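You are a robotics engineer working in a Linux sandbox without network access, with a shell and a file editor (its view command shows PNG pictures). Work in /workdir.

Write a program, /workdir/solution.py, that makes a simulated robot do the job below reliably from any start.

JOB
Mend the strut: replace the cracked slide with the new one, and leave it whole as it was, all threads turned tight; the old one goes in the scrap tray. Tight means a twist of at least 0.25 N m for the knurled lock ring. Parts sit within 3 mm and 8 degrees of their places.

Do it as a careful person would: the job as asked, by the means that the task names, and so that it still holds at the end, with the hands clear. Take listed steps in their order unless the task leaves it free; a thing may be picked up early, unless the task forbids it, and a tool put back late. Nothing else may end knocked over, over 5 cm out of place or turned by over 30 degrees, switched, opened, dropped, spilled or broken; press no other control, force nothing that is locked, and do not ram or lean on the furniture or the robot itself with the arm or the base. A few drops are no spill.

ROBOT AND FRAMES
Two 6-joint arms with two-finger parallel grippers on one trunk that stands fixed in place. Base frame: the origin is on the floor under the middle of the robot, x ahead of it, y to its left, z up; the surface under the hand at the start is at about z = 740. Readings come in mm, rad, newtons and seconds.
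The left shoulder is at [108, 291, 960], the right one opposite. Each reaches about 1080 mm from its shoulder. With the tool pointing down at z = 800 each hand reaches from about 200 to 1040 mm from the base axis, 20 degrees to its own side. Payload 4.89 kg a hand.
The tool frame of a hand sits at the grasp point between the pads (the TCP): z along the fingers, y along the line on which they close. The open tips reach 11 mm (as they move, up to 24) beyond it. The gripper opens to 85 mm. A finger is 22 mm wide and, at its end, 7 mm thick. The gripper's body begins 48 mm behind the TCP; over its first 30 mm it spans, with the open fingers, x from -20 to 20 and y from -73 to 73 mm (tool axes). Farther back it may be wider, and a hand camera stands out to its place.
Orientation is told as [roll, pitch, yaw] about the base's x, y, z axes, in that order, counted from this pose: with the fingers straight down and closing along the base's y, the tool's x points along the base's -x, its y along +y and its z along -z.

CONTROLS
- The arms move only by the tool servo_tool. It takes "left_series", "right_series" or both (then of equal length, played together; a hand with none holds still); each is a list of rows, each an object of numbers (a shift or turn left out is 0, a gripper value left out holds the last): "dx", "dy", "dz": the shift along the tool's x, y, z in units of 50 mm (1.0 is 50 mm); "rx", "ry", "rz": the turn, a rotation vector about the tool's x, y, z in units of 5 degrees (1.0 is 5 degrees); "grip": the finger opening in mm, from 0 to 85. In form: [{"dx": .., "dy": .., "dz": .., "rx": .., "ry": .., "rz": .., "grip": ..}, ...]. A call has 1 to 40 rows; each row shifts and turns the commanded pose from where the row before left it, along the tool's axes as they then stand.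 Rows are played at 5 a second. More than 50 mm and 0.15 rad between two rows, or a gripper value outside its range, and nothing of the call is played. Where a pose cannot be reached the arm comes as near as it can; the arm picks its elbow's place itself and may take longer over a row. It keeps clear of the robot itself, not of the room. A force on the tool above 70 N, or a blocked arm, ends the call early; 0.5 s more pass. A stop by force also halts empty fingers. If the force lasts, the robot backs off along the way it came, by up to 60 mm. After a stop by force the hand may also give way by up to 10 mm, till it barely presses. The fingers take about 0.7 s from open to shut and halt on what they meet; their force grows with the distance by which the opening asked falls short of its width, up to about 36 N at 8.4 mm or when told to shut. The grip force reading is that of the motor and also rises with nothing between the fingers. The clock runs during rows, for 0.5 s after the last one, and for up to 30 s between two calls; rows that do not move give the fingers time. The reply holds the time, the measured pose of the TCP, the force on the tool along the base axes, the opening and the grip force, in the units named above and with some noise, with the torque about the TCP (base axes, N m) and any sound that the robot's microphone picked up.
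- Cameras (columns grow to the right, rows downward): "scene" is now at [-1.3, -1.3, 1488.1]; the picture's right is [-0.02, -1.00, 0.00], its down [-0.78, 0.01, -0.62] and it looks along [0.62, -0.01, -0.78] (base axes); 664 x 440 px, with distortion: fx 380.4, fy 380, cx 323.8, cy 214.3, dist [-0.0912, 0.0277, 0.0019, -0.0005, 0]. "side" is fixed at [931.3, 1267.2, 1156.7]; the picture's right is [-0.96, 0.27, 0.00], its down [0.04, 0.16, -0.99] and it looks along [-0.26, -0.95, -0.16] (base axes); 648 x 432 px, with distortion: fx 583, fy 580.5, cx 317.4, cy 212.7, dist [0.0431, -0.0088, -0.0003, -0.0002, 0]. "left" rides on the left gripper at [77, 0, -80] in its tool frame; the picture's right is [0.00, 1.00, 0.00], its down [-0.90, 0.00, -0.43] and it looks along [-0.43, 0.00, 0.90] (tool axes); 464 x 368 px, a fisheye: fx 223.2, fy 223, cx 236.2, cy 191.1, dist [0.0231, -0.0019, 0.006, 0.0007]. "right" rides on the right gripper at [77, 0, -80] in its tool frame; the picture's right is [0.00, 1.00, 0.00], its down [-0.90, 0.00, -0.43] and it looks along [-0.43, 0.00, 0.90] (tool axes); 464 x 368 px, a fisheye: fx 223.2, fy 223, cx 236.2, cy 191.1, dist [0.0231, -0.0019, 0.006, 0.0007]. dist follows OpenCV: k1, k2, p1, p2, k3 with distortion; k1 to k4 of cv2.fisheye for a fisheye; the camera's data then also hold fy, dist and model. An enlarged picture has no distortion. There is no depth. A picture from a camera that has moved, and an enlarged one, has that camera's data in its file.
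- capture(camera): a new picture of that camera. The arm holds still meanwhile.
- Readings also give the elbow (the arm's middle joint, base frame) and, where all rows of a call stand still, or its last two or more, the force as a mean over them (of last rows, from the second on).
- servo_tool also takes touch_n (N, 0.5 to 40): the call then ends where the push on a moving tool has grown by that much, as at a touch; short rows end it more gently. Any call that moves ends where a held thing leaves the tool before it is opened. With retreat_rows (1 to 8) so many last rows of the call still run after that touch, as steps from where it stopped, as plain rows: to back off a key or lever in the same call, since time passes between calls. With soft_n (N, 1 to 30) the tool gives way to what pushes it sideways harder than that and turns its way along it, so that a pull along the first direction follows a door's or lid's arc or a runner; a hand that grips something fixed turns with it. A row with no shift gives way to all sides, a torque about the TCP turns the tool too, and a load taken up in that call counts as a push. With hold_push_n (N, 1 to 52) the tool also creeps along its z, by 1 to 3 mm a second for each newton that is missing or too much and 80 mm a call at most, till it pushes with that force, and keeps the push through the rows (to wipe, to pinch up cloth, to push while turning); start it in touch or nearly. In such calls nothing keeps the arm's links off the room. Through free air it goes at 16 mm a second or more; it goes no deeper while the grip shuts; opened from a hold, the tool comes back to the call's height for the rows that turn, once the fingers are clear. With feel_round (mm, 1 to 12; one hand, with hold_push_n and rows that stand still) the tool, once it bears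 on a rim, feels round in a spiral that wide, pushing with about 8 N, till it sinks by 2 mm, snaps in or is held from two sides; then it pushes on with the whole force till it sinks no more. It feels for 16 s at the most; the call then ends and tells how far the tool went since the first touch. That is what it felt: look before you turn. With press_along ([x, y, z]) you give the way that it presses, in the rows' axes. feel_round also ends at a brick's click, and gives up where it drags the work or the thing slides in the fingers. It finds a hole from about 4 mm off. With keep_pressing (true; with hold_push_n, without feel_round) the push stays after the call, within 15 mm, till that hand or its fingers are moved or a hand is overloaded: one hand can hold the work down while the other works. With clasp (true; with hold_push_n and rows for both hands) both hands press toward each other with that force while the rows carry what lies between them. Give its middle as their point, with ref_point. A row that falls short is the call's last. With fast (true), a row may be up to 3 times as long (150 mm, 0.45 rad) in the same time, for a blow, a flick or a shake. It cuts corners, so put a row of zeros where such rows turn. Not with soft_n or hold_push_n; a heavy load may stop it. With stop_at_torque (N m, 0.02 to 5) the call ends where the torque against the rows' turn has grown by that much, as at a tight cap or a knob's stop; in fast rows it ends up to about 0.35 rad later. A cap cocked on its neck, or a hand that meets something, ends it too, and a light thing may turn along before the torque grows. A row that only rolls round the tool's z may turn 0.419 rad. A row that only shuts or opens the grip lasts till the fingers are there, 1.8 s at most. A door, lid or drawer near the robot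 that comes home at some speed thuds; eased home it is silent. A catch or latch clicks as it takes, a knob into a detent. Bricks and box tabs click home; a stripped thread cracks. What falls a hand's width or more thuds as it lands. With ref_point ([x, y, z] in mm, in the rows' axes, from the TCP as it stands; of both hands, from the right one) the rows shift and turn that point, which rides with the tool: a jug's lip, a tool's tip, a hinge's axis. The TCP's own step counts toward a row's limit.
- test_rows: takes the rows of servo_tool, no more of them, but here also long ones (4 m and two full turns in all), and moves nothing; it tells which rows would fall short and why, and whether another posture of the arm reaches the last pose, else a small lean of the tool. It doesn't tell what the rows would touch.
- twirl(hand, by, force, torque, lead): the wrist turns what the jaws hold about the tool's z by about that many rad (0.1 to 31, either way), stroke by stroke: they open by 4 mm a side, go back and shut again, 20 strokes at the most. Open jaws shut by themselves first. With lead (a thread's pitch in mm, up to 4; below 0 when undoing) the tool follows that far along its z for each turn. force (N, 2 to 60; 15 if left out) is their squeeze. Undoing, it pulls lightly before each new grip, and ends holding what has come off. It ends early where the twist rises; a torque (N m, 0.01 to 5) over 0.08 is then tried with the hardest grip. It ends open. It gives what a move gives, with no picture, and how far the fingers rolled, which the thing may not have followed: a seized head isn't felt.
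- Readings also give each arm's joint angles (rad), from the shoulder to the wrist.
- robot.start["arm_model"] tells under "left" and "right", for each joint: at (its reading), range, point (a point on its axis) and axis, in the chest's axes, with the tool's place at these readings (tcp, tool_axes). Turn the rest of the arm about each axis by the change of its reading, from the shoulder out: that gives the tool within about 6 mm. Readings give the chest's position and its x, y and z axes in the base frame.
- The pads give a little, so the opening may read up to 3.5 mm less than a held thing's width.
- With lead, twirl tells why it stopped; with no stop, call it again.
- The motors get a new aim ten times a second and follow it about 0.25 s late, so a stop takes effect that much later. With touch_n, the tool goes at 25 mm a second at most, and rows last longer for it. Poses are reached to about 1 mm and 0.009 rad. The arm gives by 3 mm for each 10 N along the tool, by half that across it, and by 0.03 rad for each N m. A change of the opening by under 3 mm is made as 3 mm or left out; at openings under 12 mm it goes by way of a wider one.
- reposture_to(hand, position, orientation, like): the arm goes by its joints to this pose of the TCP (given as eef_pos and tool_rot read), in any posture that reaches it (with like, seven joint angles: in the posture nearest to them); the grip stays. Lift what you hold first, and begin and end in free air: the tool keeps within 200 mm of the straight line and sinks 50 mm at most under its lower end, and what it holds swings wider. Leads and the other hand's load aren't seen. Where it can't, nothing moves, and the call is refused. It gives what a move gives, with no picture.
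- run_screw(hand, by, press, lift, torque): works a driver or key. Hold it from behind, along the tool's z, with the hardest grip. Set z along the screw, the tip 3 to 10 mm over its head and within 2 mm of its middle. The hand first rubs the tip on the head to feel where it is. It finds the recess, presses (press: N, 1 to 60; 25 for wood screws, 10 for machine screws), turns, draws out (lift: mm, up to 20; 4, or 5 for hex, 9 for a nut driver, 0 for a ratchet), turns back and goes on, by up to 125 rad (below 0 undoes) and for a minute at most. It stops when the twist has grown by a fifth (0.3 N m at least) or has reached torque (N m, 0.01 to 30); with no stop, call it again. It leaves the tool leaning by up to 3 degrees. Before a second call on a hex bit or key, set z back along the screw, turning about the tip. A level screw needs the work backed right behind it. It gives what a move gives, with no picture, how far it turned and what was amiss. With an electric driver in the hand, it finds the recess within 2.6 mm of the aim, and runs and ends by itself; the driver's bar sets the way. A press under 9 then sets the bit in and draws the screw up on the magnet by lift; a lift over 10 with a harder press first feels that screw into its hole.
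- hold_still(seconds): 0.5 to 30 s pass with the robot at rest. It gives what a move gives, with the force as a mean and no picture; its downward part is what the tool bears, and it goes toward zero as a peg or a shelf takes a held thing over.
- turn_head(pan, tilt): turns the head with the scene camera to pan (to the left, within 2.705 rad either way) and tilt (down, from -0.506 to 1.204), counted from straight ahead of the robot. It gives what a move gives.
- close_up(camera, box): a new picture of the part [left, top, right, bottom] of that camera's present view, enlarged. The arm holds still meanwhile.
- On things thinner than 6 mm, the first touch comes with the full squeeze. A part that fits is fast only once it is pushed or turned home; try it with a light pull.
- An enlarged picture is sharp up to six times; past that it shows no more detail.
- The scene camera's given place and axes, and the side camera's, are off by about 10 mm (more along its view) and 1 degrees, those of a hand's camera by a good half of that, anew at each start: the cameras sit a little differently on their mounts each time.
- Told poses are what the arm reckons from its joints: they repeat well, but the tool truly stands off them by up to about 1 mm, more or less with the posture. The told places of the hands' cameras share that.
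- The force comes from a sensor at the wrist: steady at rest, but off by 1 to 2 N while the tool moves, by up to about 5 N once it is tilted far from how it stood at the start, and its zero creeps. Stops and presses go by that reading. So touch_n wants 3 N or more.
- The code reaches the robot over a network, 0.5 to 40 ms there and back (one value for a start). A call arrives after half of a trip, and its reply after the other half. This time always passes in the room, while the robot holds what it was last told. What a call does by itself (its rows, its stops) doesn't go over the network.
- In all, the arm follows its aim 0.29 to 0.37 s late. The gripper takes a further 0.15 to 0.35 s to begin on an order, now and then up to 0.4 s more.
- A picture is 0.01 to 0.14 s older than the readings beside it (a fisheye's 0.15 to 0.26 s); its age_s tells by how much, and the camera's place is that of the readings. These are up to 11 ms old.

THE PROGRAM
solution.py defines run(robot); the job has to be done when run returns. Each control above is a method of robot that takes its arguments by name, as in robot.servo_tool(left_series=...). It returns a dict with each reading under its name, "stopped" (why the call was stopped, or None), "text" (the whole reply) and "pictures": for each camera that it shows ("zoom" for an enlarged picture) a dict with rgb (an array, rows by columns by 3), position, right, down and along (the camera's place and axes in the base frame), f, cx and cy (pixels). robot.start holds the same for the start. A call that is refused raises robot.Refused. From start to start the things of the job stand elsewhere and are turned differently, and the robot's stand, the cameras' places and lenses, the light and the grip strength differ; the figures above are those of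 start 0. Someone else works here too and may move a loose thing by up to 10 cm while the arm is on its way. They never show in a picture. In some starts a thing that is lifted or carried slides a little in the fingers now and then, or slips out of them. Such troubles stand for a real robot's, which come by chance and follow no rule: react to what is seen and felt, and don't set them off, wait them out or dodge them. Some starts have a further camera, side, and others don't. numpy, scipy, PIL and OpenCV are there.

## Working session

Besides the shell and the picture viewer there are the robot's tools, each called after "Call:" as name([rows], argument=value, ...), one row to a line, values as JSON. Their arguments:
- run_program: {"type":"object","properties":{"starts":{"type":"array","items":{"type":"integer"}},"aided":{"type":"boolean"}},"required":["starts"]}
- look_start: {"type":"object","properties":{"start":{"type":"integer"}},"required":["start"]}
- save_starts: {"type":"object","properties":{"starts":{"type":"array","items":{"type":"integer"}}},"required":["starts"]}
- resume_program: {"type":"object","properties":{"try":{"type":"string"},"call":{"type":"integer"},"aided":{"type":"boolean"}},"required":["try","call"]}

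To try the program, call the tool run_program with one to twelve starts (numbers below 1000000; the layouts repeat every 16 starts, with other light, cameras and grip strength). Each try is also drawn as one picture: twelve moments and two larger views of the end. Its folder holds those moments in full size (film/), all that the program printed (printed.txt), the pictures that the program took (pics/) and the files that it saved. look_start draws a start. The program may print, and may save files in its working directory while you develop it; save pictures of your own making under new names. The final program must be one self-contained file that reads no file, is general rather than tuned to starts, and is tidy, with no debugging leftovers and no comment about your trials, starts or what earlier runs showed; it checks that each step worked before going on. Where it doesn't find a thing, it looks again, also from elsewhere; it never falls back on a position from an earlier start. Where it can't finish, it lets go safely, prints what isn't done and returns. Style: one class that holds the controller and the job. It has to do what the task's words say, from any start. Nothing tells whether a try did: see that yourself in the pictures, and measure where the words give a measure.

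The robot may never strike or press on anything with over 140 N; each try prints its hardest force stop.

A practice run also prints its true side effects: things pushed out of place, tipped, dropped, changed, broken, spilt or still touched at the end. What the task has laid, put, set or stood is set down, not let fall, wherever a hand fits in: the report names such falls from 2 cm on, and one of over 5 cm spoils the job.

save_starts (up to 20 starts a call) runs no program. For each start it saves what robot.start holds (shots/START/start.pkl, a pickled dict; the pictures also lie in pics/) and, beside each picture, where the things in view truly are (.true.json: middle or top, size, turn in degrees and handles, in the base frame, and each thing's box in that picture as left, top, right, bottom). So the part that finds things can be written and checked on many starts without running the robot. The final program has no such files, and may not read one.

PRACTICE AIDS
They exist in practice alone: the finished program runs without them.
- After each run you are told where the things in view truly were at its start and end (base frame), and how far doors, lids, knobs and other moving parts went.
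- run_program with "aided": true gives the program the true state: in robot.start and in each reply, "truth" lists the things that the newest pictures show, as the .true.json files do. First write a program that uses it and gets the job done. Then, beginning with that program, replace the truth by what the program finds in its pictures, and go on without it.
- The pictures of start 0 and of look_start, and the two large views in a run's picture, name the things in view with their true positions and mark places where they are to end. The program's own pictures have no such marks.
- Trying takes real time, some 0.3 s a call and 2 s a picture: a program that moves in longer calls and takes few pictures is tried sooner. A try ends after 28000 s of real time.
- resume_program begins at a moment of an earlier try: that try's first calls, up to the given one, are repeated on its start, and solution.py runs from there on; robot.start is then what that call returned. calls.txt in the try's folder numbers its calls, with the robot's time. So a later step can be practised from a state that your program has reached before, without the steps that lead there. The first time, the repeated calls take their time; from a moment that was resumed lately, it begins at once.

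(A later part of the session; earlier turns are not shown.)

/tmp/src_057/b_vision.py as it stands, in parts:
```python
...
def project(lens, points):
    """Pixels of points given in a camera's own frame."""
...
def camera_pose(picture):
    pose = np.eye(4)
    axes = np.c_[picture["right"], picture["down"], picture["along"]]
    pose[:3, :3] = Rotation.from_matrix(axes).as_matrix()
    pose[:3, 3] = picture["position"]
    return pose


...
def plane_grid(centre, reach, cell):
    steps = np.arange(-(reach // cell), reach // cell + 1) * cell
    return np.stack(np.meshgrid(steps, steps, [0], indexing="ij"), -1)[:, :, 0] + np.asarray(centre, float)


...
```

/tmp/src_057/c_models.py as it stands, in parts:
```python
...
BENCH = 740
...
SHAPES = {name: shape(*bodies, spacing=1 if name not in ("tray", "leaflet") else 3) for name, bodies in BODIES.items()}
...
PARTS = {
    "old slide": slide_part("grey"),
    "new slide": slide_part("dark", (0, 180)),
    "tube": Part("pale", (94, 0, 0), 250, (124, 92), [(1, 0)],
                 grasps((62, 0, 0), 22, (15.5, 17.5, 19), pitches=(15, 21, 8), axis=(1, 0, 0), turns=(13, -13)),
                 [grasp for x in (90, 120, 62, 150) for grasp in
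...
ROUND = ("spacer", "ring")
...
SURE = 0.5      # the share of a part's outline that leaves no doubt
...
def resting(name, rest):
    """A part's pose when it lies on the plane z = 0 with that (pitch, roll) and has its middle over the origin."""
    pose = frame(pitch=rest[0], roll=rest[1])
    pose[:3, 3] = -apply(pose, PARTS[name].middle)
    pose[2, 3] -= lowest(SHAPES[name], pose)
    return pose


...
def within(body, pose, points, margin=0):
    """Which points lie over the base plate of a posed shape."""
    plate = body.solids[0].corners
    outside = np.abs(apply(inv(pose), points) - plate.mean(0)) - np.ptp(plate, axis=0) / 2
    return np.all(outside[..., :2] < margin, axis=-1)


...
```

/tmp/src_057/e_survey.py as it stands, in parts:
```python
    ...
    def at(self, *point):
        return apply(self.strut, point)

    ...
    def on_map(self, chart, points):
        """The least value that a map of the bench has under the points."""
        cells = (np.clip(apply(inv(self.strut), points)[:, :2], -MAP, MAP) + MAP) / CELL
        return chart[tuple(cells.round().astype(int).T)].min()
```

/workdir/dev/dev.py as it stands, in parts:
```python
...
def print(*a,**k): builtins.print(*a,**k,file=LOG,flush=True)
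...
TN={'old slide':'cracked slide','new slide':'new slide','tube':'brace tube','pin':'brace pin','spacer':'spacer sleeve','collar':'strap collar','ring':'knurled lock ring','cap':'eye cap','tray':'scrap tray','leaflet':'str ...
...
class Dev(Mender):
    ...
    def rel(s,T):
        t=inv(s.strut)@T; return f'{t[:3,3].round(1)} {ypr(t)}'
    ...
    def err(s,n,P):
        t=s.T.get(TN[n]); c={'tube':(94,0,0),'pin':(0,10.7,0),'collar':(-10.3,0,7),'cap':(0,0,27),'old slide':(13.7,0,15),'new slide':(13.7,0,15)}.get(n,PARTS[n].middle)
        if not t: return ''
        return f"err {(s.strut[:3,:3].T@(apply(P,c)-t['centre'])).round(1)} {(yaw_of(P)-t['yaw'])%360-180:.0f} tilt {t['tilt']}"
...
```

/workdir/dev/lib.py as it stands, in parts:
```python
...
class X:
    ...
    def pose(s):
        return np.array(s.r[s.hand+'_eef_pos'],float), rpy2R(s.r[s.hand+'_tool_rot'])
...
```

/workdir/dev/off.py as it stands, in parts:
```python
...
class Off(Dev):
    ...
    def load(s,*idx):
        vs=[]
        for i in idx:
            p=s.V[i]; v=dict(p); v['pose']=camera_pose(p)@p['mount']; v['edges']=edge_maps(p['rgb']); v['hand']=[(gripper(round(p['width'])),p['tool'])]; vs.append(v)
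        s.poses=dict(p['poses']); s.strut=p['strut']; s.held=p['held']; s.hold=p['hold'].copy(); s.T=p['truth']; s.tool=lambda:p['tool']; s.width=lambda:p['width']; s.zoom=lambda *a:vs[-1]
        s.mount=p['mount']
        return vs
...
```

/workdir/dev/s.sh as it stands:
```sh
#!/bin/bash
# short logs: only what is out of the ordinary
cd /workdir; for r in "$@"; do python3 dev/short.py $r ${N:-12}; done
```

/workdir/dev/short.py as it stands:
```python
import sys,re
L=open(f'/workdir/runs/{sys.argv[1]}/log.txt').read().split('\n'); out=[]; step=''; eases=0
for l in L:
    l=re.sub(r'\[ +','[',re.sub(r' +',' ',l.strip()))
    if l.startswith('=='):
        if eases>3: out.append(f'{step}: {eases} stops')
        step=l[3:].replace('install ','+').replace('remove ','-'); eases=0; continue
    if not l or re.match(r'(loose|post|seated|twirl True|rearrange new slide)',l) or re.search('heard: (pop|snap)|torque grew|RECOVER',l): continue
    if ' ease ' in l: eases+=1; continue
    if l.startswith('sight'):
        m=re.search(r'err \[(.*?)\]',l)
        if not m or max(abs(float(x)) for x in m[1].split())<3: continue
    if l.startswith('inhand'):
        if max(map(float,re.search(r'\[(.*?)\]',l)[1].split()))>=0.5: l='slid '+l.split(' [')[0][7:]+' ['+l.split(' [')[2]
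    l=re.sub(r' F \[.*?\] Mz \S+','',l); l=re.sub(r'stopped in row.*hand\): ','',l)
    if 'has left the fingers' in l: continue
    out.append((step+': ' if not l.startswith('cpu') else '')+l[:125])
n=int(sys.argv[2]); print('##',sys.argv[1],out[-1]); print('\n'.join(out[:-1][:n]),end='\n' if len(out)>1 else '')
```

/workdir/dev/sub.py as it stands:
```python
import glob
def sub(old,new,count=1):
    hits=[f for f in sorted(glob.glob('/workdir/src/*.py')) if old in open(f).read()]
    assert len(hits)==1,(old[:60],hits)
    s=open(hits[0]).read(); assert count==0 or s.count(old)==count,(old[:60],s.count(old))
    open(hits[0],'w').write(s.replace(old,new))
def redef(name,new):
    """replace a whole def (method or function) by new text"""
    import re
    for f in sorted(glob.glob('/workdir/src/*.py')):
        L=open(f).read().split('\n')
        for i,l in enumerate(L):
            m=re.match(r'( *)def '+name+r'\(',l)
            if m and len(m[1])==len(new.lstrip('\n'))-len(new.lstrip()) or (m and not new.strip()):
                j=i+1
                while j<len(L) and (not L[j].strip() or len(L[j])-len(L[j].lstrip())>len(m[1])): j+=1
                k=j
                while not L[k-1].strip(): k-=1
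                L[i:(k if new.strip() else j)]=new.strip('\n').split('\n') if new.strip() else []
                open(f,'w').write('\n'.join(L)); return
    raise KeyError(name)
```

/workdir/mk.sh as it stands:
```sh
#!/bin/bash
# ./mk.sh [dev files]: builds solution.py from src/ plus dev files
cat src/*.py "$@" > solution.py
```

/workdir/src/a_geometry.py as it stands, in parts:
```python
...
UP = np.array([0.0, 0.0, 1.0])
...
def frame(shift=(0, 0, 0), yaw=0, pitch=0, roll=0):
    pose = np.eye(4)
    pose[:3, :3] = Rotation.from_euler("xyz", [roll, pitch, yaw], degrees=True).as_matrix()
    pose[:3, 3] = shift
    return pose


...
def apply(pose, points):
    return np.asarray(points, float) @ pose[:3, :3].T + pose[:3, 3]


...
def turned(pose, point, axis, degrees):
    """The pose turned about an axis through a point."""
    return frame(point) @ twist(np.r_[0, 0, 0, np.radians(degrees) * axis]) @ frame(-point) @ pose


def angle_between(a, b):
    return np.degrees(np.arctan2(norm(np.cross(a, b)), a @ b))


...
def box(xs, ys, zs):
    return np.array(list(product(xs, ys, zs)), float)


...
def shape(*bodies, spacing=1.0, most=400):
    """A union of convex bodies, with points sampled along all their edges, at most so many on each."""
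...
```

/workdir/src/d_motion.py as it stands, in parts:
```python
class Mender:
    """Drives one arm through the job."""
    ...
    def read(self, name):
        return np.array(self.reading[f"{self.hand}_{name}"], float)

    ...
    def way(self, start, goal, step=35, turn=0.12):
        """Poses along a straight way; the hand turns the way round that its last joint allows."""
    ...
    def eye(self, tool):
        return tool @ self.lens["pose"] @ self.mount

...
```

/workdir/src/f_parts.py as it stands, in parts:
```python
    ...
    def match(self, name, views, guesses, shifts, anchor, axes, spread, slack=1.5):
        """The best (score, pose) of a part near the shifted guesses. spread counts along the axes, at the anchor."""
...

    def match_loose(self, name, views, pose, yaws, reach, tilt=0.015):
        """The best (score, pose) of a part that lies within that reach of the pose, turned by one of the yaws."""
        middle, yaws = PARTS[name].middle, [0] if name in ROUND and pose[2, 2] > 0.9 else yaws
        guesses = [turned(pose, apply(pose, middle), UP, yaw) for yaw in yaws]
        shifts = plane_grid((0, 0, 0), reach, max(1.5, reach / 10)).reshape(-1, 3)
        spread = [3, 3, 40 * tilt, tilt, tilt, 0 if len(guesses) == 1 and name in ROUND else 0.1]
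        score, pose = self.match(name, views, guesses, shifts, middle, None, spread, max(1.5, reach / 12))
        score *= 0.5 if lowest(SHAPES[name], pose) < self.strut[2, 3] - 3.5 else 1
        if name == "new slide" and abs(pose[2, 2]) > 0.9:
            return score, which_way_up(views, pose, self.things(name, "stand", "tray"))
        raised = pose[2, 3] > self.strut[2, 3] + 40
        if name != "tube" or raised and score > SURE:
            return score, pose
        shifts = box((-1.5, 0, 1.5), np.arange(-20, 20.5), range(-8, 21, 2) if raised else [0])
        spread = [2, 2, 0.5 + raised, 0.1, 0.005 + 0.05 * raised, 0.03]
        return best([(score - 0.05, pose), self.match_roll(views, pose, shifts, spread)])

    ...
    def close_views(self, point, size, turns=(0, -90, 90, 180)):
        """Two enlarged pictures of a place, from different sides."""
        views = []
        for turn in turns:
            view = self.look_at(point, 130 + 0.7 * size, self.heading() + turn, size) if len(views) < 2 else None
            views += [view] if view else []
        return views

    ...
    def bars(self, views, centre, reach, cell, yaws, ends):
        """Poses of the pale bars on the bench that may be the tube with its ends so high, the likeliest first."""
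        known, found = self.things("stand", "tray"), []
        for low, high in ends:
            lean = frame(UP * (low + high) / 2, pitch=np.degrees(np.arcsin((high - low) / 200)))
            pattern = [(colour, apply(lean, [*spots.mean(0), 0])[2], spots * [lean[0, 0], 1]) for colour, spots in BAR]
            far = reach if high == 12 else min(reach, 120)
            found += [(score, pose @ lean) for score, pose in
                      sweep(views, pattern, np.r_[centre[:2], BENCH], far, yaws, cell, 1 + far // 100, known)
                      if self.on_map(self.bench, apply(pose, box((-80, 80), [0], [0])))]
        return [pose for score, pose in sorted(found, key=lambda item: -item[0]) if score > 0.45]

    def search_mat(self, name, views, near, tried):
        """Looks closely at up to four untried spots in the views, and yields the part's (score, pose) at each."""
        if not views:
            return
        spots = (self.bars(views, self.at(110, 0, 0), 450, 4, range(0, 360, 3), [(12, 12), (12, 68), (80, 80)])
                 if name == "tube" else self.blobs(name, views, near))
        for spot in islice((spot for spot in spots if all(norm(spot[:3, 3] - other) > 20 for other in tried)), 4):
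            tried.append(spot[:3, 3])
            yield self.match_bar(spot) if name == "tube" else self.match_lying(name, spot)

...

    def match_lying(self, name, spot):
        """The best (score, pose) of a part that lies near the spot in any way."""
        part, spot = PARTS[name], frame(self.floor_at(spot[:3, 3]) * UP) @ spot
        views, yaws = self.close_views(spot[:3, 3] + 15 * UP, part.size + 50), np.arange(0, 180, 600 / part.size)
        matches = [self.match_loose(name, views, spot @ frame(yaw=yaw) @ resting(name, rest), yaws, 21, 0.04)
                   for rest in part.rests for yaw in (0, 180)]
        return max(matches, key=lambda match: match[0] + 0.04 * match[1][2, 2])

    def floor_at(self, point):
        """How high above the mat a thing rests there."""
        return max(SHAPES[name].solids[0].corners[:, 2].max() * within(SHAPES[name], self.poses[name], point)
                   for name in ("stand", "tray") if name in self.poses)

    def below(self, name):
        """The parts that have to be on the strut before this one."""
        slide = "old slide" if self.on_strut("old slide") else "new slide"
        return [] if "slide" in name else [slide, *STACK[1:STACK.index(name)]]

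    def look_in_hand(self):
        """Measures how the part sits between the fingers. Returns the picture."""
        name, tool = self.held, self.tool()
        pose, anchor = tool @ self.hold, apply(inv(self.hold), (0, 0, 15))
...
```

```bash
cd /workdir; cp -r src /tmp/src_059; cat > /tmp/e1.py <<'EOF'
exec(open('dev/sub.py').read())
sub('''                      if self.on_map(self.bench, apply(pose, box((-80, 80), [0], [0])))]''','''                      if self.on_map(self.bench, apply(pose, box((-20, 20), [0], [0])))]''')
sub('''    def match_loose(self, name, views, pose, yaws, reach, tilt=0.015):
        """The best (score, pose) of a part that lies within that reach of the pose, turned by one of the yaws."""
        middle, yaws = PARTS[name].middle, [0] if name in ROUND and pose[2, 2] > 0.9 else yaws
        guesses = [turned(pose, apply(pose, middle), UP, yaw) for yaw in yaws]
        shifts = plane_grid((0, 0, 0), reach, max(1.5, reach / 10)).reshape(-1, 3)
''','''    def match_loose(self, name, views, pose, yaws, reach, tilt=0.015, ground=np.eye(3)):
        """The best (score, pose) of a part that lies within that reach of the pose, turned by one of the yaws."""
        middle, yaws = PARTS[name].middle, [0] if name in ROUND and pose[:3, 2] @ ground[:, 2] > 0.9 else yaws
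        guesses = [turned(pose, apply(pose, middle), ground[:, 2], yaw) for yaw in yaws]
        shifts = plane_grid((0, 0, 0), reach, max(1.5, reach / 10)).reshape(-1, 3) @ ground.T
''')
redef('match_lying','''
    def match_lying(self, name, spot):
        """The best (score, pose) of a part that lies near the spot in any way."""
        part, spot, matches = PARTS[name], frame(self.floor_at(spot[:3, 3]) * UP) @ spot, []
        views, yaws = self.close_views(spot[:3, 3] + 15 * UP, part.size + 50), np.arange(0, 180, 600 / part.size)
        for ground, tilt in [(spot, 0.04), *product(self.slopes(spot), [0.12])]:
            if all(score < SURE for score, _ in matches):
                poses = [ground @ frame(yaw=yaw) @ resting(name, rest) for rest in part.rests for yaw in (0, 180)]
                matches += [self.match_loose(name, views, pose, yaws, 21, tilt, ground[:3, :3]) for pose in poses]
        return max(matches, key=lambda match: match[0] + 0.04 * match[1][2, 2])

    def slopes(self, spot):
        """Yields the frames of the planes in which a part near the spot may lean on the edge of the strut's board."""
        board, point = SHAPES["stand"].solids[0].corners, apply(inv(self.strut), spot[:3, 3]) * [1, 1, 0]
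        for yaw, slope in product((0, 90, 180, 270), (28, 15)):
            outward = frame(yaw=yaw)[:3, 0]
            beyond = point @ outward - max(board @ outward)
            if abs(beyond) < 25 and within(SHAPES["stand"], self.strut, spot[:3, 3], 25):
                edge = point - beyond * outward + board[:, 2].max() * UP
                yield self.strut @ frame(edge, yaw, slope) @ frame((beyond, 0, 0))
''')
EOF
python3 /tmp/e1.py; awk 'length>120' src/*.py; grep -n "stand" src/c_models.py | head; cat > dev/t41.py <<'EOF'
exec(open('dev/off.py').read())
import sys
o=Off(sys.argv[1]); name=sys.argv[2]
for i,v in enumerate(o.V):
    if name in v['tag'] and ('install' in v['tag'] or 'remove' in v['tag']) and not v['held']:
        P=inv(v['strut'])@camera_pose(v)
        z=-(P[2,3]-15)/P[2,2]; pt=P[:3,3]+z*P[:3,2]
        t=v['truth'].get(TN[name]); c=apply(inv(v['strut']),t['centre']).round(0) if t else None
        print(i,v['tag'],v.get('model','zoom'),pt.round(0),round(z),c,t and t['tilt'])
EOF
python3 dev/t41.py 059_start104 collar | head -70
```

```text
7:SEATS = {"stand": (0, 0, 0), "old slide": (0, 0, 52), "new slide": (0, 0, 52), "tube": (30, 0, 68),
14:    "stand": [box((-60, 260), (-50, 50), (0, 11.8)), box((-24.5, 24.5), (-29.6, 29.6), (12, 38)),
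38:WHOLE = shape(*[corners + SEATS[name] for name in ["stand", *STACK] for corners in BODIES[name]])
39:UPRIGHTS = shape(*BODIES["stand"][1:])
51:    "stand": [("blue", 34, places((-19, 0, 19), (-23, 23))), ("gold", 126, circle(9, 6)), ("dark", 160, circle(6, 6)),
127:UNFAST = {"ring": THREAD, "cap": 3}  # the parts that have to be made fast, and how high they stand before that
148:    """A standing slide's pose, turned over if need be: its slot is open at the top only, and shows by its shade."""
168:    """How far the tips stand out beyond the TCP."""
18 remove collar zoom [ 51. -59.  15.] 297 [-12.  -0. 111.] 0
19 remove collar zoom [44.  0. 15.] 281 [-12.  -0. 111.] 0
68 install collar zoom [124.  92.  15.] 183 [109. 151.   7.] 0
69 install collar zoom [116. 152.  15.] 166 [109. 151.   7.] 0
70 install collar fisheye [ 32. -48.  15.] 420 [-65. -40.  17.] 31
71 install collar fisheye [ -45. -133.   15.] 420 [-65. -40.  17.] 31
72 install collar zoom [-15. -43.  15.] 248 [-65. -40.  17.] 31
73 install collar zoom [-59. -96.  15.] 247 [-65. -40.  17.] 31
74 install collar zoom [307. -33.  15.] 275 [-65. -40.  17.] 31
75 install collar zoom [251. -92.  15.] 262 [-65. -40.  17.] 31
76 install collar zoom [300.  53.  15.] 275 [-65. -40.  17.] 31
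77 install collar zoom [244.  -6.  15.] 260 [-65. -40.  17.] 31
78 install collar zoom [324.  41.  15.] 274 [-65. -40.  17.] 31
79 install collar zoom [269. -17.  15.] 259 [-65. -40.  17.] 31
80 install collar fisheye [-119.   35.   15.] 419 [-65. -40.  17.] 31
81 install collar fisheye [-193.  -50.   15.] 420 [-65. -40.  17.] 31
82 install collar fisheye [180.  35.  15.] 418 [-65. -40.  17.] 31
83 install collar fisheye [105. -49.  15.] 420 [-65. -40.  17.] 31
84 install collar fisheye [503.  35.  15.] 467 [-65. -40.  17.] 31
85 install collar fisheye [398. -47.  15.] 416 [-65. -40.  17.] 31
86 install collar zoom [ -46. -175.   15.] 247 [-65. -40.  17.] 31
87 install collar zoom [ -89. -229.   15.] 247 [-65. -40.  17.] 31
88 install collar zoom [ -42. -177.   15.] 221 [-65. -40.  17.] 31
89 install collar zoom [ -80. -226.   15.] 227 [-65. -40.  17.] 31
90 install collar fisheye [  -3. -179.   15.] 419 [-65. -40.  17.] 31
91 install collar fisheye [ -78. -263.   15.] 420 [-65. -40.  17.] 31
92 install collar zoom [-10. -35.  15.] 248 [-65. -40.  17.] 31
93 install collar zoom [-54. -88.  15.] 247 [-65. -40.  17.] 31
94 install collar zoom [12. 52. 15.] 260 [-65. -40.  17.] 31
95 install collar zoom [-36.  -6.  15.] 261 [-65. -40.  17.] 31
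96 install collar zoom [307. -31.  15.] 275 [-65. -40.  17.] 31
97 install collar zoom [251. -90.  15.] 262 [-65. -40.  17.] 31
98 install collar zoom [-283.  -80.   15.] 248 [-65. -40.  17.] 31
99 install collar zoom [-326. -134.   15.] 248 [-65. -40.  17.] 31
100 install collar fisheye [-119.   34.   15.] 420 [-65. -40.  17.] 31
101 install collar fisheye [-195.  -50.   15.] 421 [-65. -40.  17.] 31
102 install collar fisheye [182.  34.  15.] 420 [-65. -40.  17.] 31
103 install collar fisheye [105. -49.  15.] 420 [-65. -40.  17.] 31
104 install collar fisheye [506.  35.  15.] 469 [-65. -40.  17.] 31
105 install collar fisheye [398. -48.  15.] 416 [-65. -40.  17.] 31
106 install collar zoom [ -44. -167.   15.] 248 [-65. -40.  17.] 31
107 install collar zoom [ -88. -221.   15.] 248 [-65. -40.  17.] 31
108 install collar zoom [-98. -73.  15.] 247 [-65. -40.  17.] 31
109 install collar zoom [-141. -126.   15.] 248 [-65. -40.  17.] 31
110 install collar zoom [-360. -250.   15.] 248 [-65. -40.  17.] 31
111 install collar zoom [-404. -303.   15.] 247 [-65. -40.  17.] 31
112 install collar zoom [87.  4. 15.] 358 [-65. -40.  17.] 31
113 install collar zoom [ -3. -97.  15.] 357 [-65. -40.  17.] 31
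114 install collar zoom [ -43. -176.   15.] 220 [-65. -40.  17.] 31
115 install collar zoom [ -81. -224.   15.] 226 [-65. -40.  17.] 31
116 install collar fisheye [  -3. -176.   15.] 421 [-65. -40.  17.] 31
117 install collar fisheye [ -81. -261.   15.] 421 [-65. -40.  17.] 31
118 install collar zoom [-11. -35.  15.] 247 [-65. -40.  17.] 31
119 install collar zoom [-55. -88.  15.] 247 [-65. -40.  17.] 31
120 install collar zoom [24. 55. 15.] 248 [-65. -40.  17.] 31
121 install collar zoom [-20.   2.  15.] 247 [-65. -40.  17.] 31
122 install collar zoom [-169.    7.   15.] 248 [-65. -40.  17.] 31
123 install collar zoom [-212.  -46.   15.] 248 [-65. -40.  17.] 31
124 install collar zoom [316. -38.  15.] 275 [-65. -40.  17.] 31
125 install collar zoom [261. -98.  15.] 262 [-65. -40.  17.] 31
126 install collar fisheye [-119.   33.   15.] 420 [-65. -40.  17.] 31
127 install collar fisheye [-193.  -50.   15.] 420 [-65. -40.  17.] 31
128 install collar fisheye [182.  34.  15.] 420 [-65. -40.  17.] 31
129 install collar fisheye [106. -50.  15.] 421 [-65. -40.  17.] 31
130 install collar fisheye [507.  35.  15.] 470 [-65. -40.  17.] 31
131 install collar fisheye [398. -49.  15.] 417 [-65. -40.  17.] 31
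132 install collar zoom [ 5. 51. 15.] 261 [-65. -40.  17.] 31
133 install collar zoom [-44.  -9.  15.] 261 [-65. -40.  17.] 31
134 install collar zoom [-362. -262.   15.] 247 [-65. -40.  17.] 31
135 install collar zoom [-404. -316.   15.] 248 [-65. -40.  17.] 31Traceback (most recent call last):
  File "/workdir/dev/t41.py", line 9, in <module>
    print(i,v['tag'],v.get('model','zoom'),pt.round(0),round(z),c,t and t['tilt'])
    ~~~~~^^^^^^^^^^^^^^^^^^^^^^^^^^^^^^^^^^^^^^^^^^^^^^^^^^^^^^^^^^^^^^^^^^^^^^^^^
  File "<string>", line 1919, in print
BrokenPipeError: [Errno 32] Broken pipe
Exception ignored on flushing sys.stdout:
BrokenPipeError: [Errno 32] Broken pipe
```

```bash
cd /workdir; cat > dev/t41.py <<'EOF'
exec(open('dev/off.py').read())
import sys,time
class O(Off):
    match_loose=Mender.match_loose
o=O(sys.argv[1]); name=sys.argv[2]; rng=np.random.default_rng(0); n=0; last=-9
def inside(v):
    t=v['truth'].get(TN[name])
    if not t or v.get('model') or v['held']: return False
    px=project(v,apply(inv(camera_pose(v)@v['mount']),t['centre']))/np.array(v['rgb'].shape[1::-1])
    return all(abs(px-0.5)<0.25) and t['centre'][2]<775 and (t['tilt']%90>8 or name=='pin')
for i in range(int(sys.argv[4]) if len(sys.argv)>4 else 0,len(o.V)-1):
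    if inside(o.V[i]) and inside(o.V[i+1]) and i>last+1:
        last=i; vs=o.load(i,i+1); o.close_views=lambda *a:vs; o.poses.pop(name,None); t=o.T[TN[name]]
        spot=frame(np.r_[np.array(t['centre'][:2])+rng.normal(0,5,2),BENCH],rng.uniform(0,360)); t0=time.time()
        sc,P=o.match_lying(name,spot); print(i,f'{sc:.2f}',o.rel(P),o.err(name,P),round(angle_between(P[:3,2],UP)),f'{time.time()-t0:.1f}s'); n+=1
        if n>=int(sys.argv[3]): break
EOF
python3 dev/t41.py 059_start104 collar 5;python3 dev/t41.py 059_start96 collar 5; python3 dev/t41.py 059_start110 collar 4; python3 dev/t41.py 059_start100 pin 5 58
```

```text
72 0.68 [-58.5 -47.5   8.5] [-80.1  16.8  25.4] err [1.8 0.3 0.1] -0 tilt 31 30 7.6s
92 0.70 [-58.7 -47.5   8.2] [-80.1  16.9  25.2] err [ 1.6  0.4 -0.2] -0 tilt 31 30 7.7s
118 0.70 [-58.5 -47.5   8. ] [-80.1  16.7  25.2] err [ 1.8  0.3 -0.4] -0 tilt 31 30 8.0s
144 0.67 [-58.4 -47.6   7.6] [-80.2  16.6  25.4] err [ 1.9  0.3 -0.8] -0 tilt 31 30 7.8s
166 0.63 [-57.7 -47.2   9.5] [-79.2  16.6  25.3] err [2.4 0.6 1.1] 1 tilt 31 30 7.0s
86 0.64 [76.9 57.6  9.1] [  3.3   0.1 -31.5] err [ 0.3 -0.2  1.4] 0 tilt 31 31 7.8s
112 0.63 [76.4 57.4  9. ] [  3.3   0.9 -31.3] err [-0.1 -0.3  1.5] 0 tilt 31 31 7.6s
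128 0.63 [76.7 57.6  8. ] [  3.3   0.5 -31.2] err [ 0.1 -0.1  0.4] 0 tilt 31 31 8.2s
132 0.60 [77.  57.5  8.7] [  3.4  -0.5 -31.6] err [ 0.3 -0.3  0.9] 0 tilt 31 32 7.7s
152 0.67 [76.8 57.3  8.6] [  3.1   0.1 -31.4] err [ 0.2 -0.4  0.9] -0 tilt 31 31 8.0s
77 0.51 [104.4  66.    2.8] [119.4   3.7   3.2] err [ 0.6  1.7 -7.9] 8 tilt 25 5 3.8s
91 0.44 [104.9  62.1   7.5] [111.3  22.8   9. ] err [-0.7  0.2 -0.5] 0 tilt 25 24 12.2s
95 0.66 [104.5  62.4   7.5] [111.5  23.    9.4] err [-1.   0.6 -0.5] 0 tilt 25 25 7.7s
61 0.56 [-26.6  65.3   9. ] [-148.7   -1.3   28.4] err [-1.3 -0.4 -0.1] 153 tilt 62 28 5.3s
83 0.56 [-26.4  65.1   9.1] [-148.6   -1.    28.8] err [-1.1 -0.6  0.1] 153 tilt 62 29 4.7s
85 0.55 [-26.3  64.9   8.2] [-148.4   -0.7   28.9] err [-0.9 -0.8 -0.7] 154 tilt 62 29 4.7s
103 0.57 [-26.4  65.    8.9] [-148.6   -1.1   28.9] err [-1.  -0.6 -0.1] 153 tilt 62 29 5.3s
125 0.55 [-26.6  65.    8.8] [-148.7   -1.3   28.8] err [-1.2 -0.7 -0.2] 153 tilt 62 29 4.6s
```

```bash
cd /workdir; cat > /tmp/e1.py <<'EOF'
exec(open('dev/sub.py').read())
redef('match_lying','''
    def match_lying(self, name, spot):
        """The best (score, pose) of a part that lies near the spot in any way."""
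        part, spot = PARTS[name], frame(self.floor_at(spot[:3, 3]) * UP) @ spot
        views, yaws = self.close_views(spot[:3, 3] + 15 * UP, part.size + 50), np.arange(0, 180, 600 / part.size)
        grounds = [(spot, 0.04), *product(self.slopes(spot), [0.12])]
        matches = [self.match_loose(name, views, ground @ frame(yaw=yaw) @ resting(name, rest), yaws, 21, tilt, ground)
                   for (ground, tilt), rest, yaw in product(grounds, part.rests, (0, 180))]
        return max(matches, key=lambda match: match[0] + 0.04 * match[1][2, 2])
''')
sub("tilt=0.015, ground=np.eye(3)):","tilt=0.015, ground=np.eye(4)):")
sub('''        middle, yaws = PARTS[name].middle, [0] if name in ROUND and pose[:3, 2] @ ground[:, 2] > 0.9 else yaws
        guesses = [turned(pose, apply(pose, middle), ground[:, 2], yaw) for yaw in yaws]
        shifts = plane_grid((0, 0, 0), reach, max(1.5, reach / 10)).reshape(-1, 3) @ ground.T
''','''        middle, yaws = PARTS[name].middle, [0] if name in ROUND and pose[:3, 2] @ ground[:3, 2] > 0.9 else yaws
        guesses = [turned(pose, apply(pose, middle), ground[:3, 2], yaw) for yaw in yaws]
        shifts = plane_grid((0, 0, 0), reach, max(1.5, reach / 10)).reshape(-1, 3) @ ground[:3, :3].T
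''')
EOF
python3 /tmp/e1.py; awk 'length>120' src/*.py; python3 dev/t41.py 059_start110 collar 4;  cat > dev/t42.py <<'EOF'
exec(open('dev/off.py').read())
o=Off('059_start98'); st=pickle.load(open('runs/059_start98/states.pkl','rb'))[-1]
idx=[i for i,v in enumerate(o.V) if 'tube' in v['tag'] and v.get('model') and not v['held']][:8]
print(idx)
for grp in (idx[:2],idx[2:8]):
    vs=o.load(*grp); o.bench=st['bench']; o.poses.pop('tube',None)
    for P in o.bars(vs,o.at(110,0,0),450,4,range(0,360,3),[(12,12),(12,68),(80,80)]): print(o.rel(P))
    print('--',apply(inv(o.strut),o.T[TN['tube']]['centre']))
EOF
python3 dev/t42.py
```

```text
77 0.70 [104.6  62.5   7.7] [111.7  22.5   8.3] err [-1.   0.6 -0.4] 1 tilt 25 24 10.0s
91 0.44 [104.9  62.1   7.5] [111.3  22.8   9. ] err [-0.7  0.2 -0.5] 0 tilt 25 24 9.6s
95 0.67 [104.6  62.5   7.4] [111.7  22.3   8.9] err [-0.9  0.6 -0.7] 1 tilt 25 24 9.5s
[29, 30, 35, 36, 37, 38, 39, 40]
[-138.   152.1   12.9] [-93.   0.  -0.]
[-138.   116.1   12.8] [90. -0.  0.]
[218.  -32.   40.6] [-18.   16.3  -0. ]
-- [-135.73  168.96   13.85]
[-138.   152.1   12.9] [87. -0.  0.]
[-326.1 -283.9   12.9] [-3.  0.  0.]
[-137.9  196.1   12.9] [93. -0.  0.]
[-142.   116.1   12.9] [-90.   0.  -0.]
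-- [-135.73  168.96   13.85]
```

```bash
cd /workdir; grep -n -A14 "== 542s" runs/059_start100/log.txt | cut -c1-200; cat dev/resume.py dev/x4.py; sed -n 1,100p src/c_models.py
```

```text
74:== 542s install pin
75-    rearrange pin
76-559.7   ease f8 short 52.0: p [-27.7  60.2  49.3] [-59.8 -23.4   0.7] F [-3.4  6.7 11.4] Mz 0.03 w 0.0 
77-    loose pin 0.15 [-34.6  61.1  19.2] [-125.3    0.2    0.4] err [-5.5 -2.8  5.1] 177 tilt 62
78-    NOT THERE pin
79-    loose pin 0.23 [ 0.2 27.4 10.1] [41.3 -0.2 -2.4] err [ 13.6 -22.3  -4.5] -17 tilt 62
80-    loose pin 0.28 [-29.   67.2   7.8] [-149.8   -0.4    5.1] err [-3.3  0.3 -5.4] 152 tilt 62
81-    loose pin 0.18 [-15.5  46.2  34.9] [ 32.2  -2.5 -90.9] err [  5.4 -11.4  10.1] -26 tilt 62
82-    loose pin 0.19 [-15.5  46.2  34.9] [-57.8  -0.9 -87.5] err [  5.4 -11.4  10.1] -116 tilt 62
83-    loose pin 0.19 [ 38.4 167.2   8.2] [-171.8   -0.1    0.7] err [60.3 98.9 -5.8] 130 tilt 62
84-    loose pin 0.13 [ 38.8 150.2   8.2] [-107.8   -0.     0.7] err [69.4 89.3 -5.9] -166 tilt 62
85-    loose pin 0.15 [ 37.6 154.3  36.8] [ 88.5   2.1 -89. ] err [57.8 96.3 12. ] 30 tilt 62
86-    loose pin 0.11 [ 37.2 154.3  36.8] [-145.5   -2.9  -88.6] err [57.3 96.1 12. ] 156 tilt 62
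87-    loose pin 0.05 [269.9  44.   19.6] [90.9  2.2 -0.4] err [279.6 -13.9   5.4] 33 tilt 62
88-    loose pin 0.06 [243.8  27.9  16.1] [162.    0.7   3.9] err [260.9 -40.    2.6] 104 tilt 62
# usage: python3 dev/resume.py RUN "step name"  -> writes dev/state.py (BLOB), prints call number
import sys,pickle,zlib,base64,re
S=pickle.load(open(f'/workdir/runs/{sys.argv[1]}/states.pkl','rb')); d=[x for x in S if x['step']==sys.argv[2]][int(sys.argv[3]) if len(sys.argv)>3 else 0]
open('/workdir/dev/state.py','w').write('BLOB=%r\n'%base64.b64encode(zlib.compress(pickle.dumps(d,4))).decode())
L=open(f'/workdir/runs/{sys.argv[1]}/calls.txt').read().split('\n')
print(d['t'],[l[:60] for l in L if any(abs(float(x)-d['t'])<0.11 for x in re.findall(r'(\d+\.\d+) s',l))])
def run(robot):
    m=Dev(robot); m.restore(BLOB); guarded(m,m.mend)


# ---------------------------------------------------------------- the things

BENCH = 740
FAR_EDGE = -340  # of the bench, in the strut's frame; the arms stay on this side of it
SEATS = {"stand": (0, 0, 0), "old slide": (0, 0, 52), "new slide": (0, 0, 52), "tube": (30, 0, 68),
         "pin": (30, 0, 68), "spacer": (0, 0, 82), "collar": (0, 0, 104), "ring": (0, 0, 118), "cap": (0, 0, 140)}
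SLIDE = [rod(16.8, 0, 30), rod(12.5, -0.1, 30.1),
         *[rod(3.6, y, y + 5.05, axis=1, at=(30, 0, 16)) for y in (-9.65, 4.6)],
         box((16.8, 43.9), (4.7, 9.55), (0.5, 29.3)), box((16.8, 43.9), (-9.55, -4.7), (0.5, 29.3)),
         box((16.8, 44), (-9.4, 9.4), (0.4, 6.5))]
BODIES = {
    "stand": [box((-60, 260), (-50, 50), (0, 11.8)), box((-24.5, 24.5), (-29.6, 29.6), (12, 38)),
              rod(11, 38, 158.5), lathe([(11, 158.5), (9, 162.3)]), rod(14, 46, 52),
              box((180, 238.6), (-19.7, 19.7), (12, 57)), box((231, 238.6), (-19.7, 19.7), (57, 71.8)),
              box((180, 230.8), (12, 19.7), (57, 69)), box((180, 230.8), (-19.7, -12), (57, 69)),
              *[rod(4, 11.8, 12.2, at=(x, y, 0)) for x in (-48, 248) for y in (-38, 38)],
              *[rod(3.8, 38, 38.5, at=(x, y, 0)) for x in (-17, 17) for y in (-22, 22)]],
    "old slide": SLIDE,
    "new slide": SLIDE,
    "tube": [box((-11.8, 17), (-3.85, 3.85), (-9.9, 9.9)), lathe([(11, 17), (13.8, 21), (13.8, 46), (11, 50)], axis=0),
             rod(11, 50, 200, axis=0), rod(3.5, -4, 4, axis=1)],
    "pin": [lathe([(1.6, -15), (3, -13), (3, 10)], axis=1), rod(8.1, 10, 13.1, axis=1, sides=8),
            rod(5.5, 13.1, 20, axis=1), lathe([(8.1, 20), (8.1, 35.1), (7, 36.2)], axis=1, sides=8)],
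    "spacer": [lathe([(14.6, 0), (15.1, 1.5), (15.1, 20.8), (14.6, 22.3)]), rod(12.4, -0.1, 22.4)],
    "collar": [rod(15.5, 0, 14), rod(12.5, -0.1, 14.1), box((-36, -15.5), (-2.9, 2.9), (0.3, 13.7))],
    "ring": [rod(18.4, 0, 16), rod(12.5, -0.1, 16.1)],
    "cap": [rod(15.35, 0, 25), lathe([(15.35, 25), (11, 29.2)]), box((-9.6, 9.6), (-3.9, 3.9), (29.2, 54))],
    "tray": [box((-75, 75), (-60, 60), (0, 4)), *[box((-75, 75), (y, y + 3), (0, 30)) for y in (-60, 57)],
             *[box((x, x + 3), (-60, 60), (0, 30)) for x in (-75, 72)]],
    "leaflet": [np.vstack([box((-210, 210), (0, -193), [0]), box((-210, 210), (-140, -193), [265])])],
}
SHAPES = {name: shape(*bodies, spacing=1 if name not in ("tray", "leaflet") else 3) for name, bodies in BODIES.items()}
SHAPES["tube"] = shape(*BODIES["tube"], most=30)  # its polished shaft mirrors the mat and must not outweigh the tongue
STACK = ["old slide", "tube", "pin", "spacer", "collar", "ring", "cap"]
MENDED = ["new slide", *STACK[1:]]
WHOLE = shape(*[corners + SEATS[name] for name in ["stand", *STACK] for corners in BODIES[name]])
UPRIGHTS = shape(*BODIES["stand"][1:])


def places(xs, ys):
    return np.array(list(product(xs, ys)), float)


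def circle(radius, count=12):
    return rod(radius, 0, 0, sides=count)[:count, :2]


PATTERNS = {
    "stand": [("blue", 34, places((-19, 0, 19), (-23, 23))), ("gold", 126, circle(9, 6)), ("dark", 160, circle(6, 6)),
              ("wood", 12, places((-48, 70, 110, 150, 200, 248), (-40, 40))),
              ("mat", 0, np.vstack([places(range(-40, 260, 50), (-68, 68)), places((-80, 285), (-30, 0, 30))]))],
    "tray": [("red", 28, np.vstack([places((-70, 70), range(-50, 51, 25)), places(range(-50, 51, 25), (-55, 55))])),
             ("red", 5, places((-40, 0, 40), (-25, 25))),
             ("mat", 20, np.vstack([places((-92, 92), (-40, 0, 40)), places((-50, 0, 50), (-77, 77))]))],
    "leaflet": [("pale", 10, places(range(-200, 201, 25), [-5])),
                ("pale", 130, places((-202, -105, 0, 105, 202), [-66])),
                ("pale", 255, places(range(-200, 201, 25), [-129])),
                ("mat", 0, places(range(-200, 201, 25), [14])), ("mat", 0, places((-228, 228), (-5, -25)))],
}
BAR = [*[("pale", places([x], (-6, 6))) for x in range(-90, 91, 36)],  # the tube's pattern, without heights
       *[("dull", places([x], [0])) for x in (-118, 118)],
       *[("dull", places((x, x + 25, x + 50), [y])) for x in (-65, 15) for y in (-18, 18)]]


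# ---------------------------------------------------------------- the arm

DOWN = np.diag([-1.0, 1.0, -1.0, 1.0])


def grasps(point, width, depths, yaws=(0,), pitches=(0,), axis=UP, turns=(0,)):
    """Grasps in a part's frame that pinch the point, so deep between the fingers, also turned about the part's axis."""
    tools = [frame(point, yaw, pitch) @ DOWN @ frame((0, 0, -depth))
             for pitch, depth, yaw in product(pitches, depths, yaws)]
    return [Grasp(turned(tool, np.zeros(3), np.array(axis), turn), width) for tool in tools for turn in turns]


def around(step):
    return sorted(range(-180, 180, step), key=abs)


def both_ways(*yaws):
    return list(dict.fromkeys((sign * yaw + half) % 360 for yaw in yaws for sign in (1, -1) for half in (0, 180)))


def pinches(point, width, yaws=around(18)):
    """Grasps from all sides, for a part that lies the wrong way."""
    return [grasp for depth in (20, 13) for grasp in grasps(point, width, [depth], yaws, around(12))]


def slide_part(colour, *rests):
    return Part(colour, (13, 0, 15), 90, (150, 150), [(0, 0), (9.5, 90), (9.5, -90), *rests],
                grasps((34, 0, 19), 19.2, [12], pitches=(25, 18, 32)),
                pinches((0, 0, 15), 33.6, both_ways(0, 13, 26)) + pinches((13.5, 0, 15), 61, both_ways(90, 78, 66)))


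PARTS = {
    "old slide": slide_part("grey"),
    "new slide": slide_part("dark", (0, 180)),
```

```bash
cd /workdir; python3 dev/resume.py 059_start98 "install tube" && ./mk.sh dev/dev.py dev/state.py dev/x4.py
```

```text
539.5 ['261 539.5 s servo_tool', '262 539.5 s close_up']
```

Call:
resume_program(try="059_start98", call=262, aided=true)

```text
start 98: the program ran to its end; ended at 1055 s after 268 calls; force stops 0; side effects: none; picture: runs/060_start98/film.png
truly, at the start (base frame, mm): new slide middle [875.0, -104.0, 755.0], turned -95.0 degrees; brace tube middle [854.0, -245.0, 808.0], turned 180.0 degrees; brace pin middle [760.0, -234.0, 808.0], turned -180.0 degrees; spacer sleeve middle [730.0, -245.0, 833.0], turned 180.0 degrees; strap collar middle [720.0, -245.0, 851.0], turned 180.0 degrees; knurled lock ring middle [730.0, -245.0, 866.0], turned -180.0 degrees; eye cap middle [730.0, -245.0, 907.0], turned -180.0 degrees; cracked slide middle [744.0, -245.0, 807.0], turned 180.0 degrees; scrap tray top [428.0, -293.0, 744.0], turned -144.0 degrees; strut leaflet middle [758.0, -428.0, 873.0], turned -179.0 degrees; set screw box middle [440.0, -520.0, 762.0], turned 177.0 degrees
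truly, at the end (base frame, mm): new slide middle [743.0, -246.0, 807.0], turned 179.0 degrees; brace tube middle [854.0, -245.0, 808.0], turned -180.0 degrees; brace pin middle [759.0, -235.0, 808.0], turned -179.0 degrees; spacer sleeve middle [730.0, -245.0, 833.0], turned -179.0 degrees; strap collar middle [720.0, -245.0, 851.0], turned 179.0 degrees; knurled lock ring middle [730.0, -245.0, 866.0], turned -116.0 degrees; eye cap middle [730.0, -245.0, 907.0], turned 179.0 degrees; cracked slide middle [429.0, -293.0, 759.0], turned 180.0 degrees; scrap tray top [428.0, -293.0, 744.0], turned -144.0 degrees; scrap tray middle [428.0, -293.0, 755.0], turned -144.0 degrees; set screw box middle [440.0, -520.0, 762.0], turned 177.0 degrees; strut leaflet middle [758.0, -428.0, 873.0], turned -179.0 degrees
```

```bash
cd /workdir; N=30 dev/s.sh 060_start98 | cut -c1-200; python3 dev/resume.py 059_start100 "install pin" 2 && ./mk.sh dev/dev.py dev/state.py dev/x4.py
```

```text
## 060_start98 cpu 34 t 1055.1 rss 243
540s +tube: HUNT tube [-130.6 261.7 15.6] [-93.3 1.5 -33.1] err [-0.2 -1.1 -0.8] -0 tilt 36
540s +tube: rearrange tube
766s +ring: 783.0 play LOST : p [-13.2 87.3 166.3] [-0. -0.2 0.1] w 0.0 heard: thud | the held thing left the tool; the comma
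766s +ring: HUNT ring [29.6 144.8 17.4] [10.1 0.7 90.2] err [-0.3 -1. -1.4] 0 tilt 90
803s +ring: rearrange ring
803s +ring: slid ring [1.4 -0. -0.2 -0. -4.4 -0. ]
674.2 ['339 674.2 s servo_tool']
```

Call:
resume_program(try="059_start100", call=339, aided=true)

```text
start 100: the program ran to its end; ended at 1140 s after 221 calls; force stops 0; side effects: none; picture: runs/061_start100/film.png
truly, at the start (base frame, mm): new slide middle [1088.0, -260.0, 755.0], turned 111.0 degrees; brace tube middle [754.0, -345.0, 808.0], turned -180.0 degrees; brace pin middle [660.0, -334.0, 808.0], turned -180.0 degrees; spacer sleeve middle [630.0, -345.0, 833.0], turned -180.0 degrees; strap collar middle [620.0, -345.0, 851.0], turned -180.0 degrees; knurled lock ring middle [630.0, -345.0, 866.0], turned -180.0 degrees; eye cap middle [630.0, -345.0, 907.0], turned -180.0 degrees; cracked slide middle [644.0, -345.0, 807.0], turned -180.0 degrees; scrap tray top [385.0, -308.0, 744.0], turned 150.0 degrees; strut leaflet middle [632.0, -560.0, 873.0], turned -177.0 degrees; set screw box middle [340.0, -620.0, 762.0], turned 177.0 degrees
truly, at the end (base frame, mm): new slide middle [643.0, -345.0, 807.0], turned 180.0 degrees; brace tube middle [753.0, -345.0, 808.0], turned -180.0 degrees; brace pin middle [659.0, -334.0, 808.0], turned 0.0 degrees; spacer sleeve middle [631.0, -345.0, 833.0], turned 180.0 degrees; strap collar middle [620.0, -345.0, 851.0], turned 179.0 degrees; knurled lock ring middle [630.0, -345.0, 866.0], turned -114.0 degrees; eye cap middle [630.0, -345.0, 907.0], turned -180.0 degrees; cracked slide middle [383.0, -305.0, 759.0], turned 180.0 degrees; scrap tray top [385.0, -308.0, 744.0], turned 150.0 degrees; scrap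 tray middle [385.0, -308.0, 755.0], turned 150.0 degrees; set screw box middle [340.0, -620.0, 762.0], turned 177.0 degrees; strut leaflet middle [632.0, -560.0, 873.0], turned -177.0 degrees
```

```bash
cd /workdir; N=30 dev/s.sh 061_start100 | cut -c1-200; ./mk.sh dev/dev.py dev/x9.py
```

```text
## 061_start100 cpu 35 t 1140.3 rss 242
674s +pin: HUNT pin [-26.5 65.3 9.6] [-148.5 -0.7 27.9] err [-1.1 -0.4 0.4] 153 tilt 62
674s +pin: rearrange pin
674s +pin: NOT THERE pin
674s +pin: HUNT pin [-34.1 129.2 6.4] [-151.5 -0.1 1.6] err [-0.6 -0.9 -0.5] -179 tilt 90
674s +pin: rearrange pin
1059s +cap: 1111.4 play fell short: p [0.4 -0.3 253.2] [0.1 0.1 -0.2] w 0.0
```

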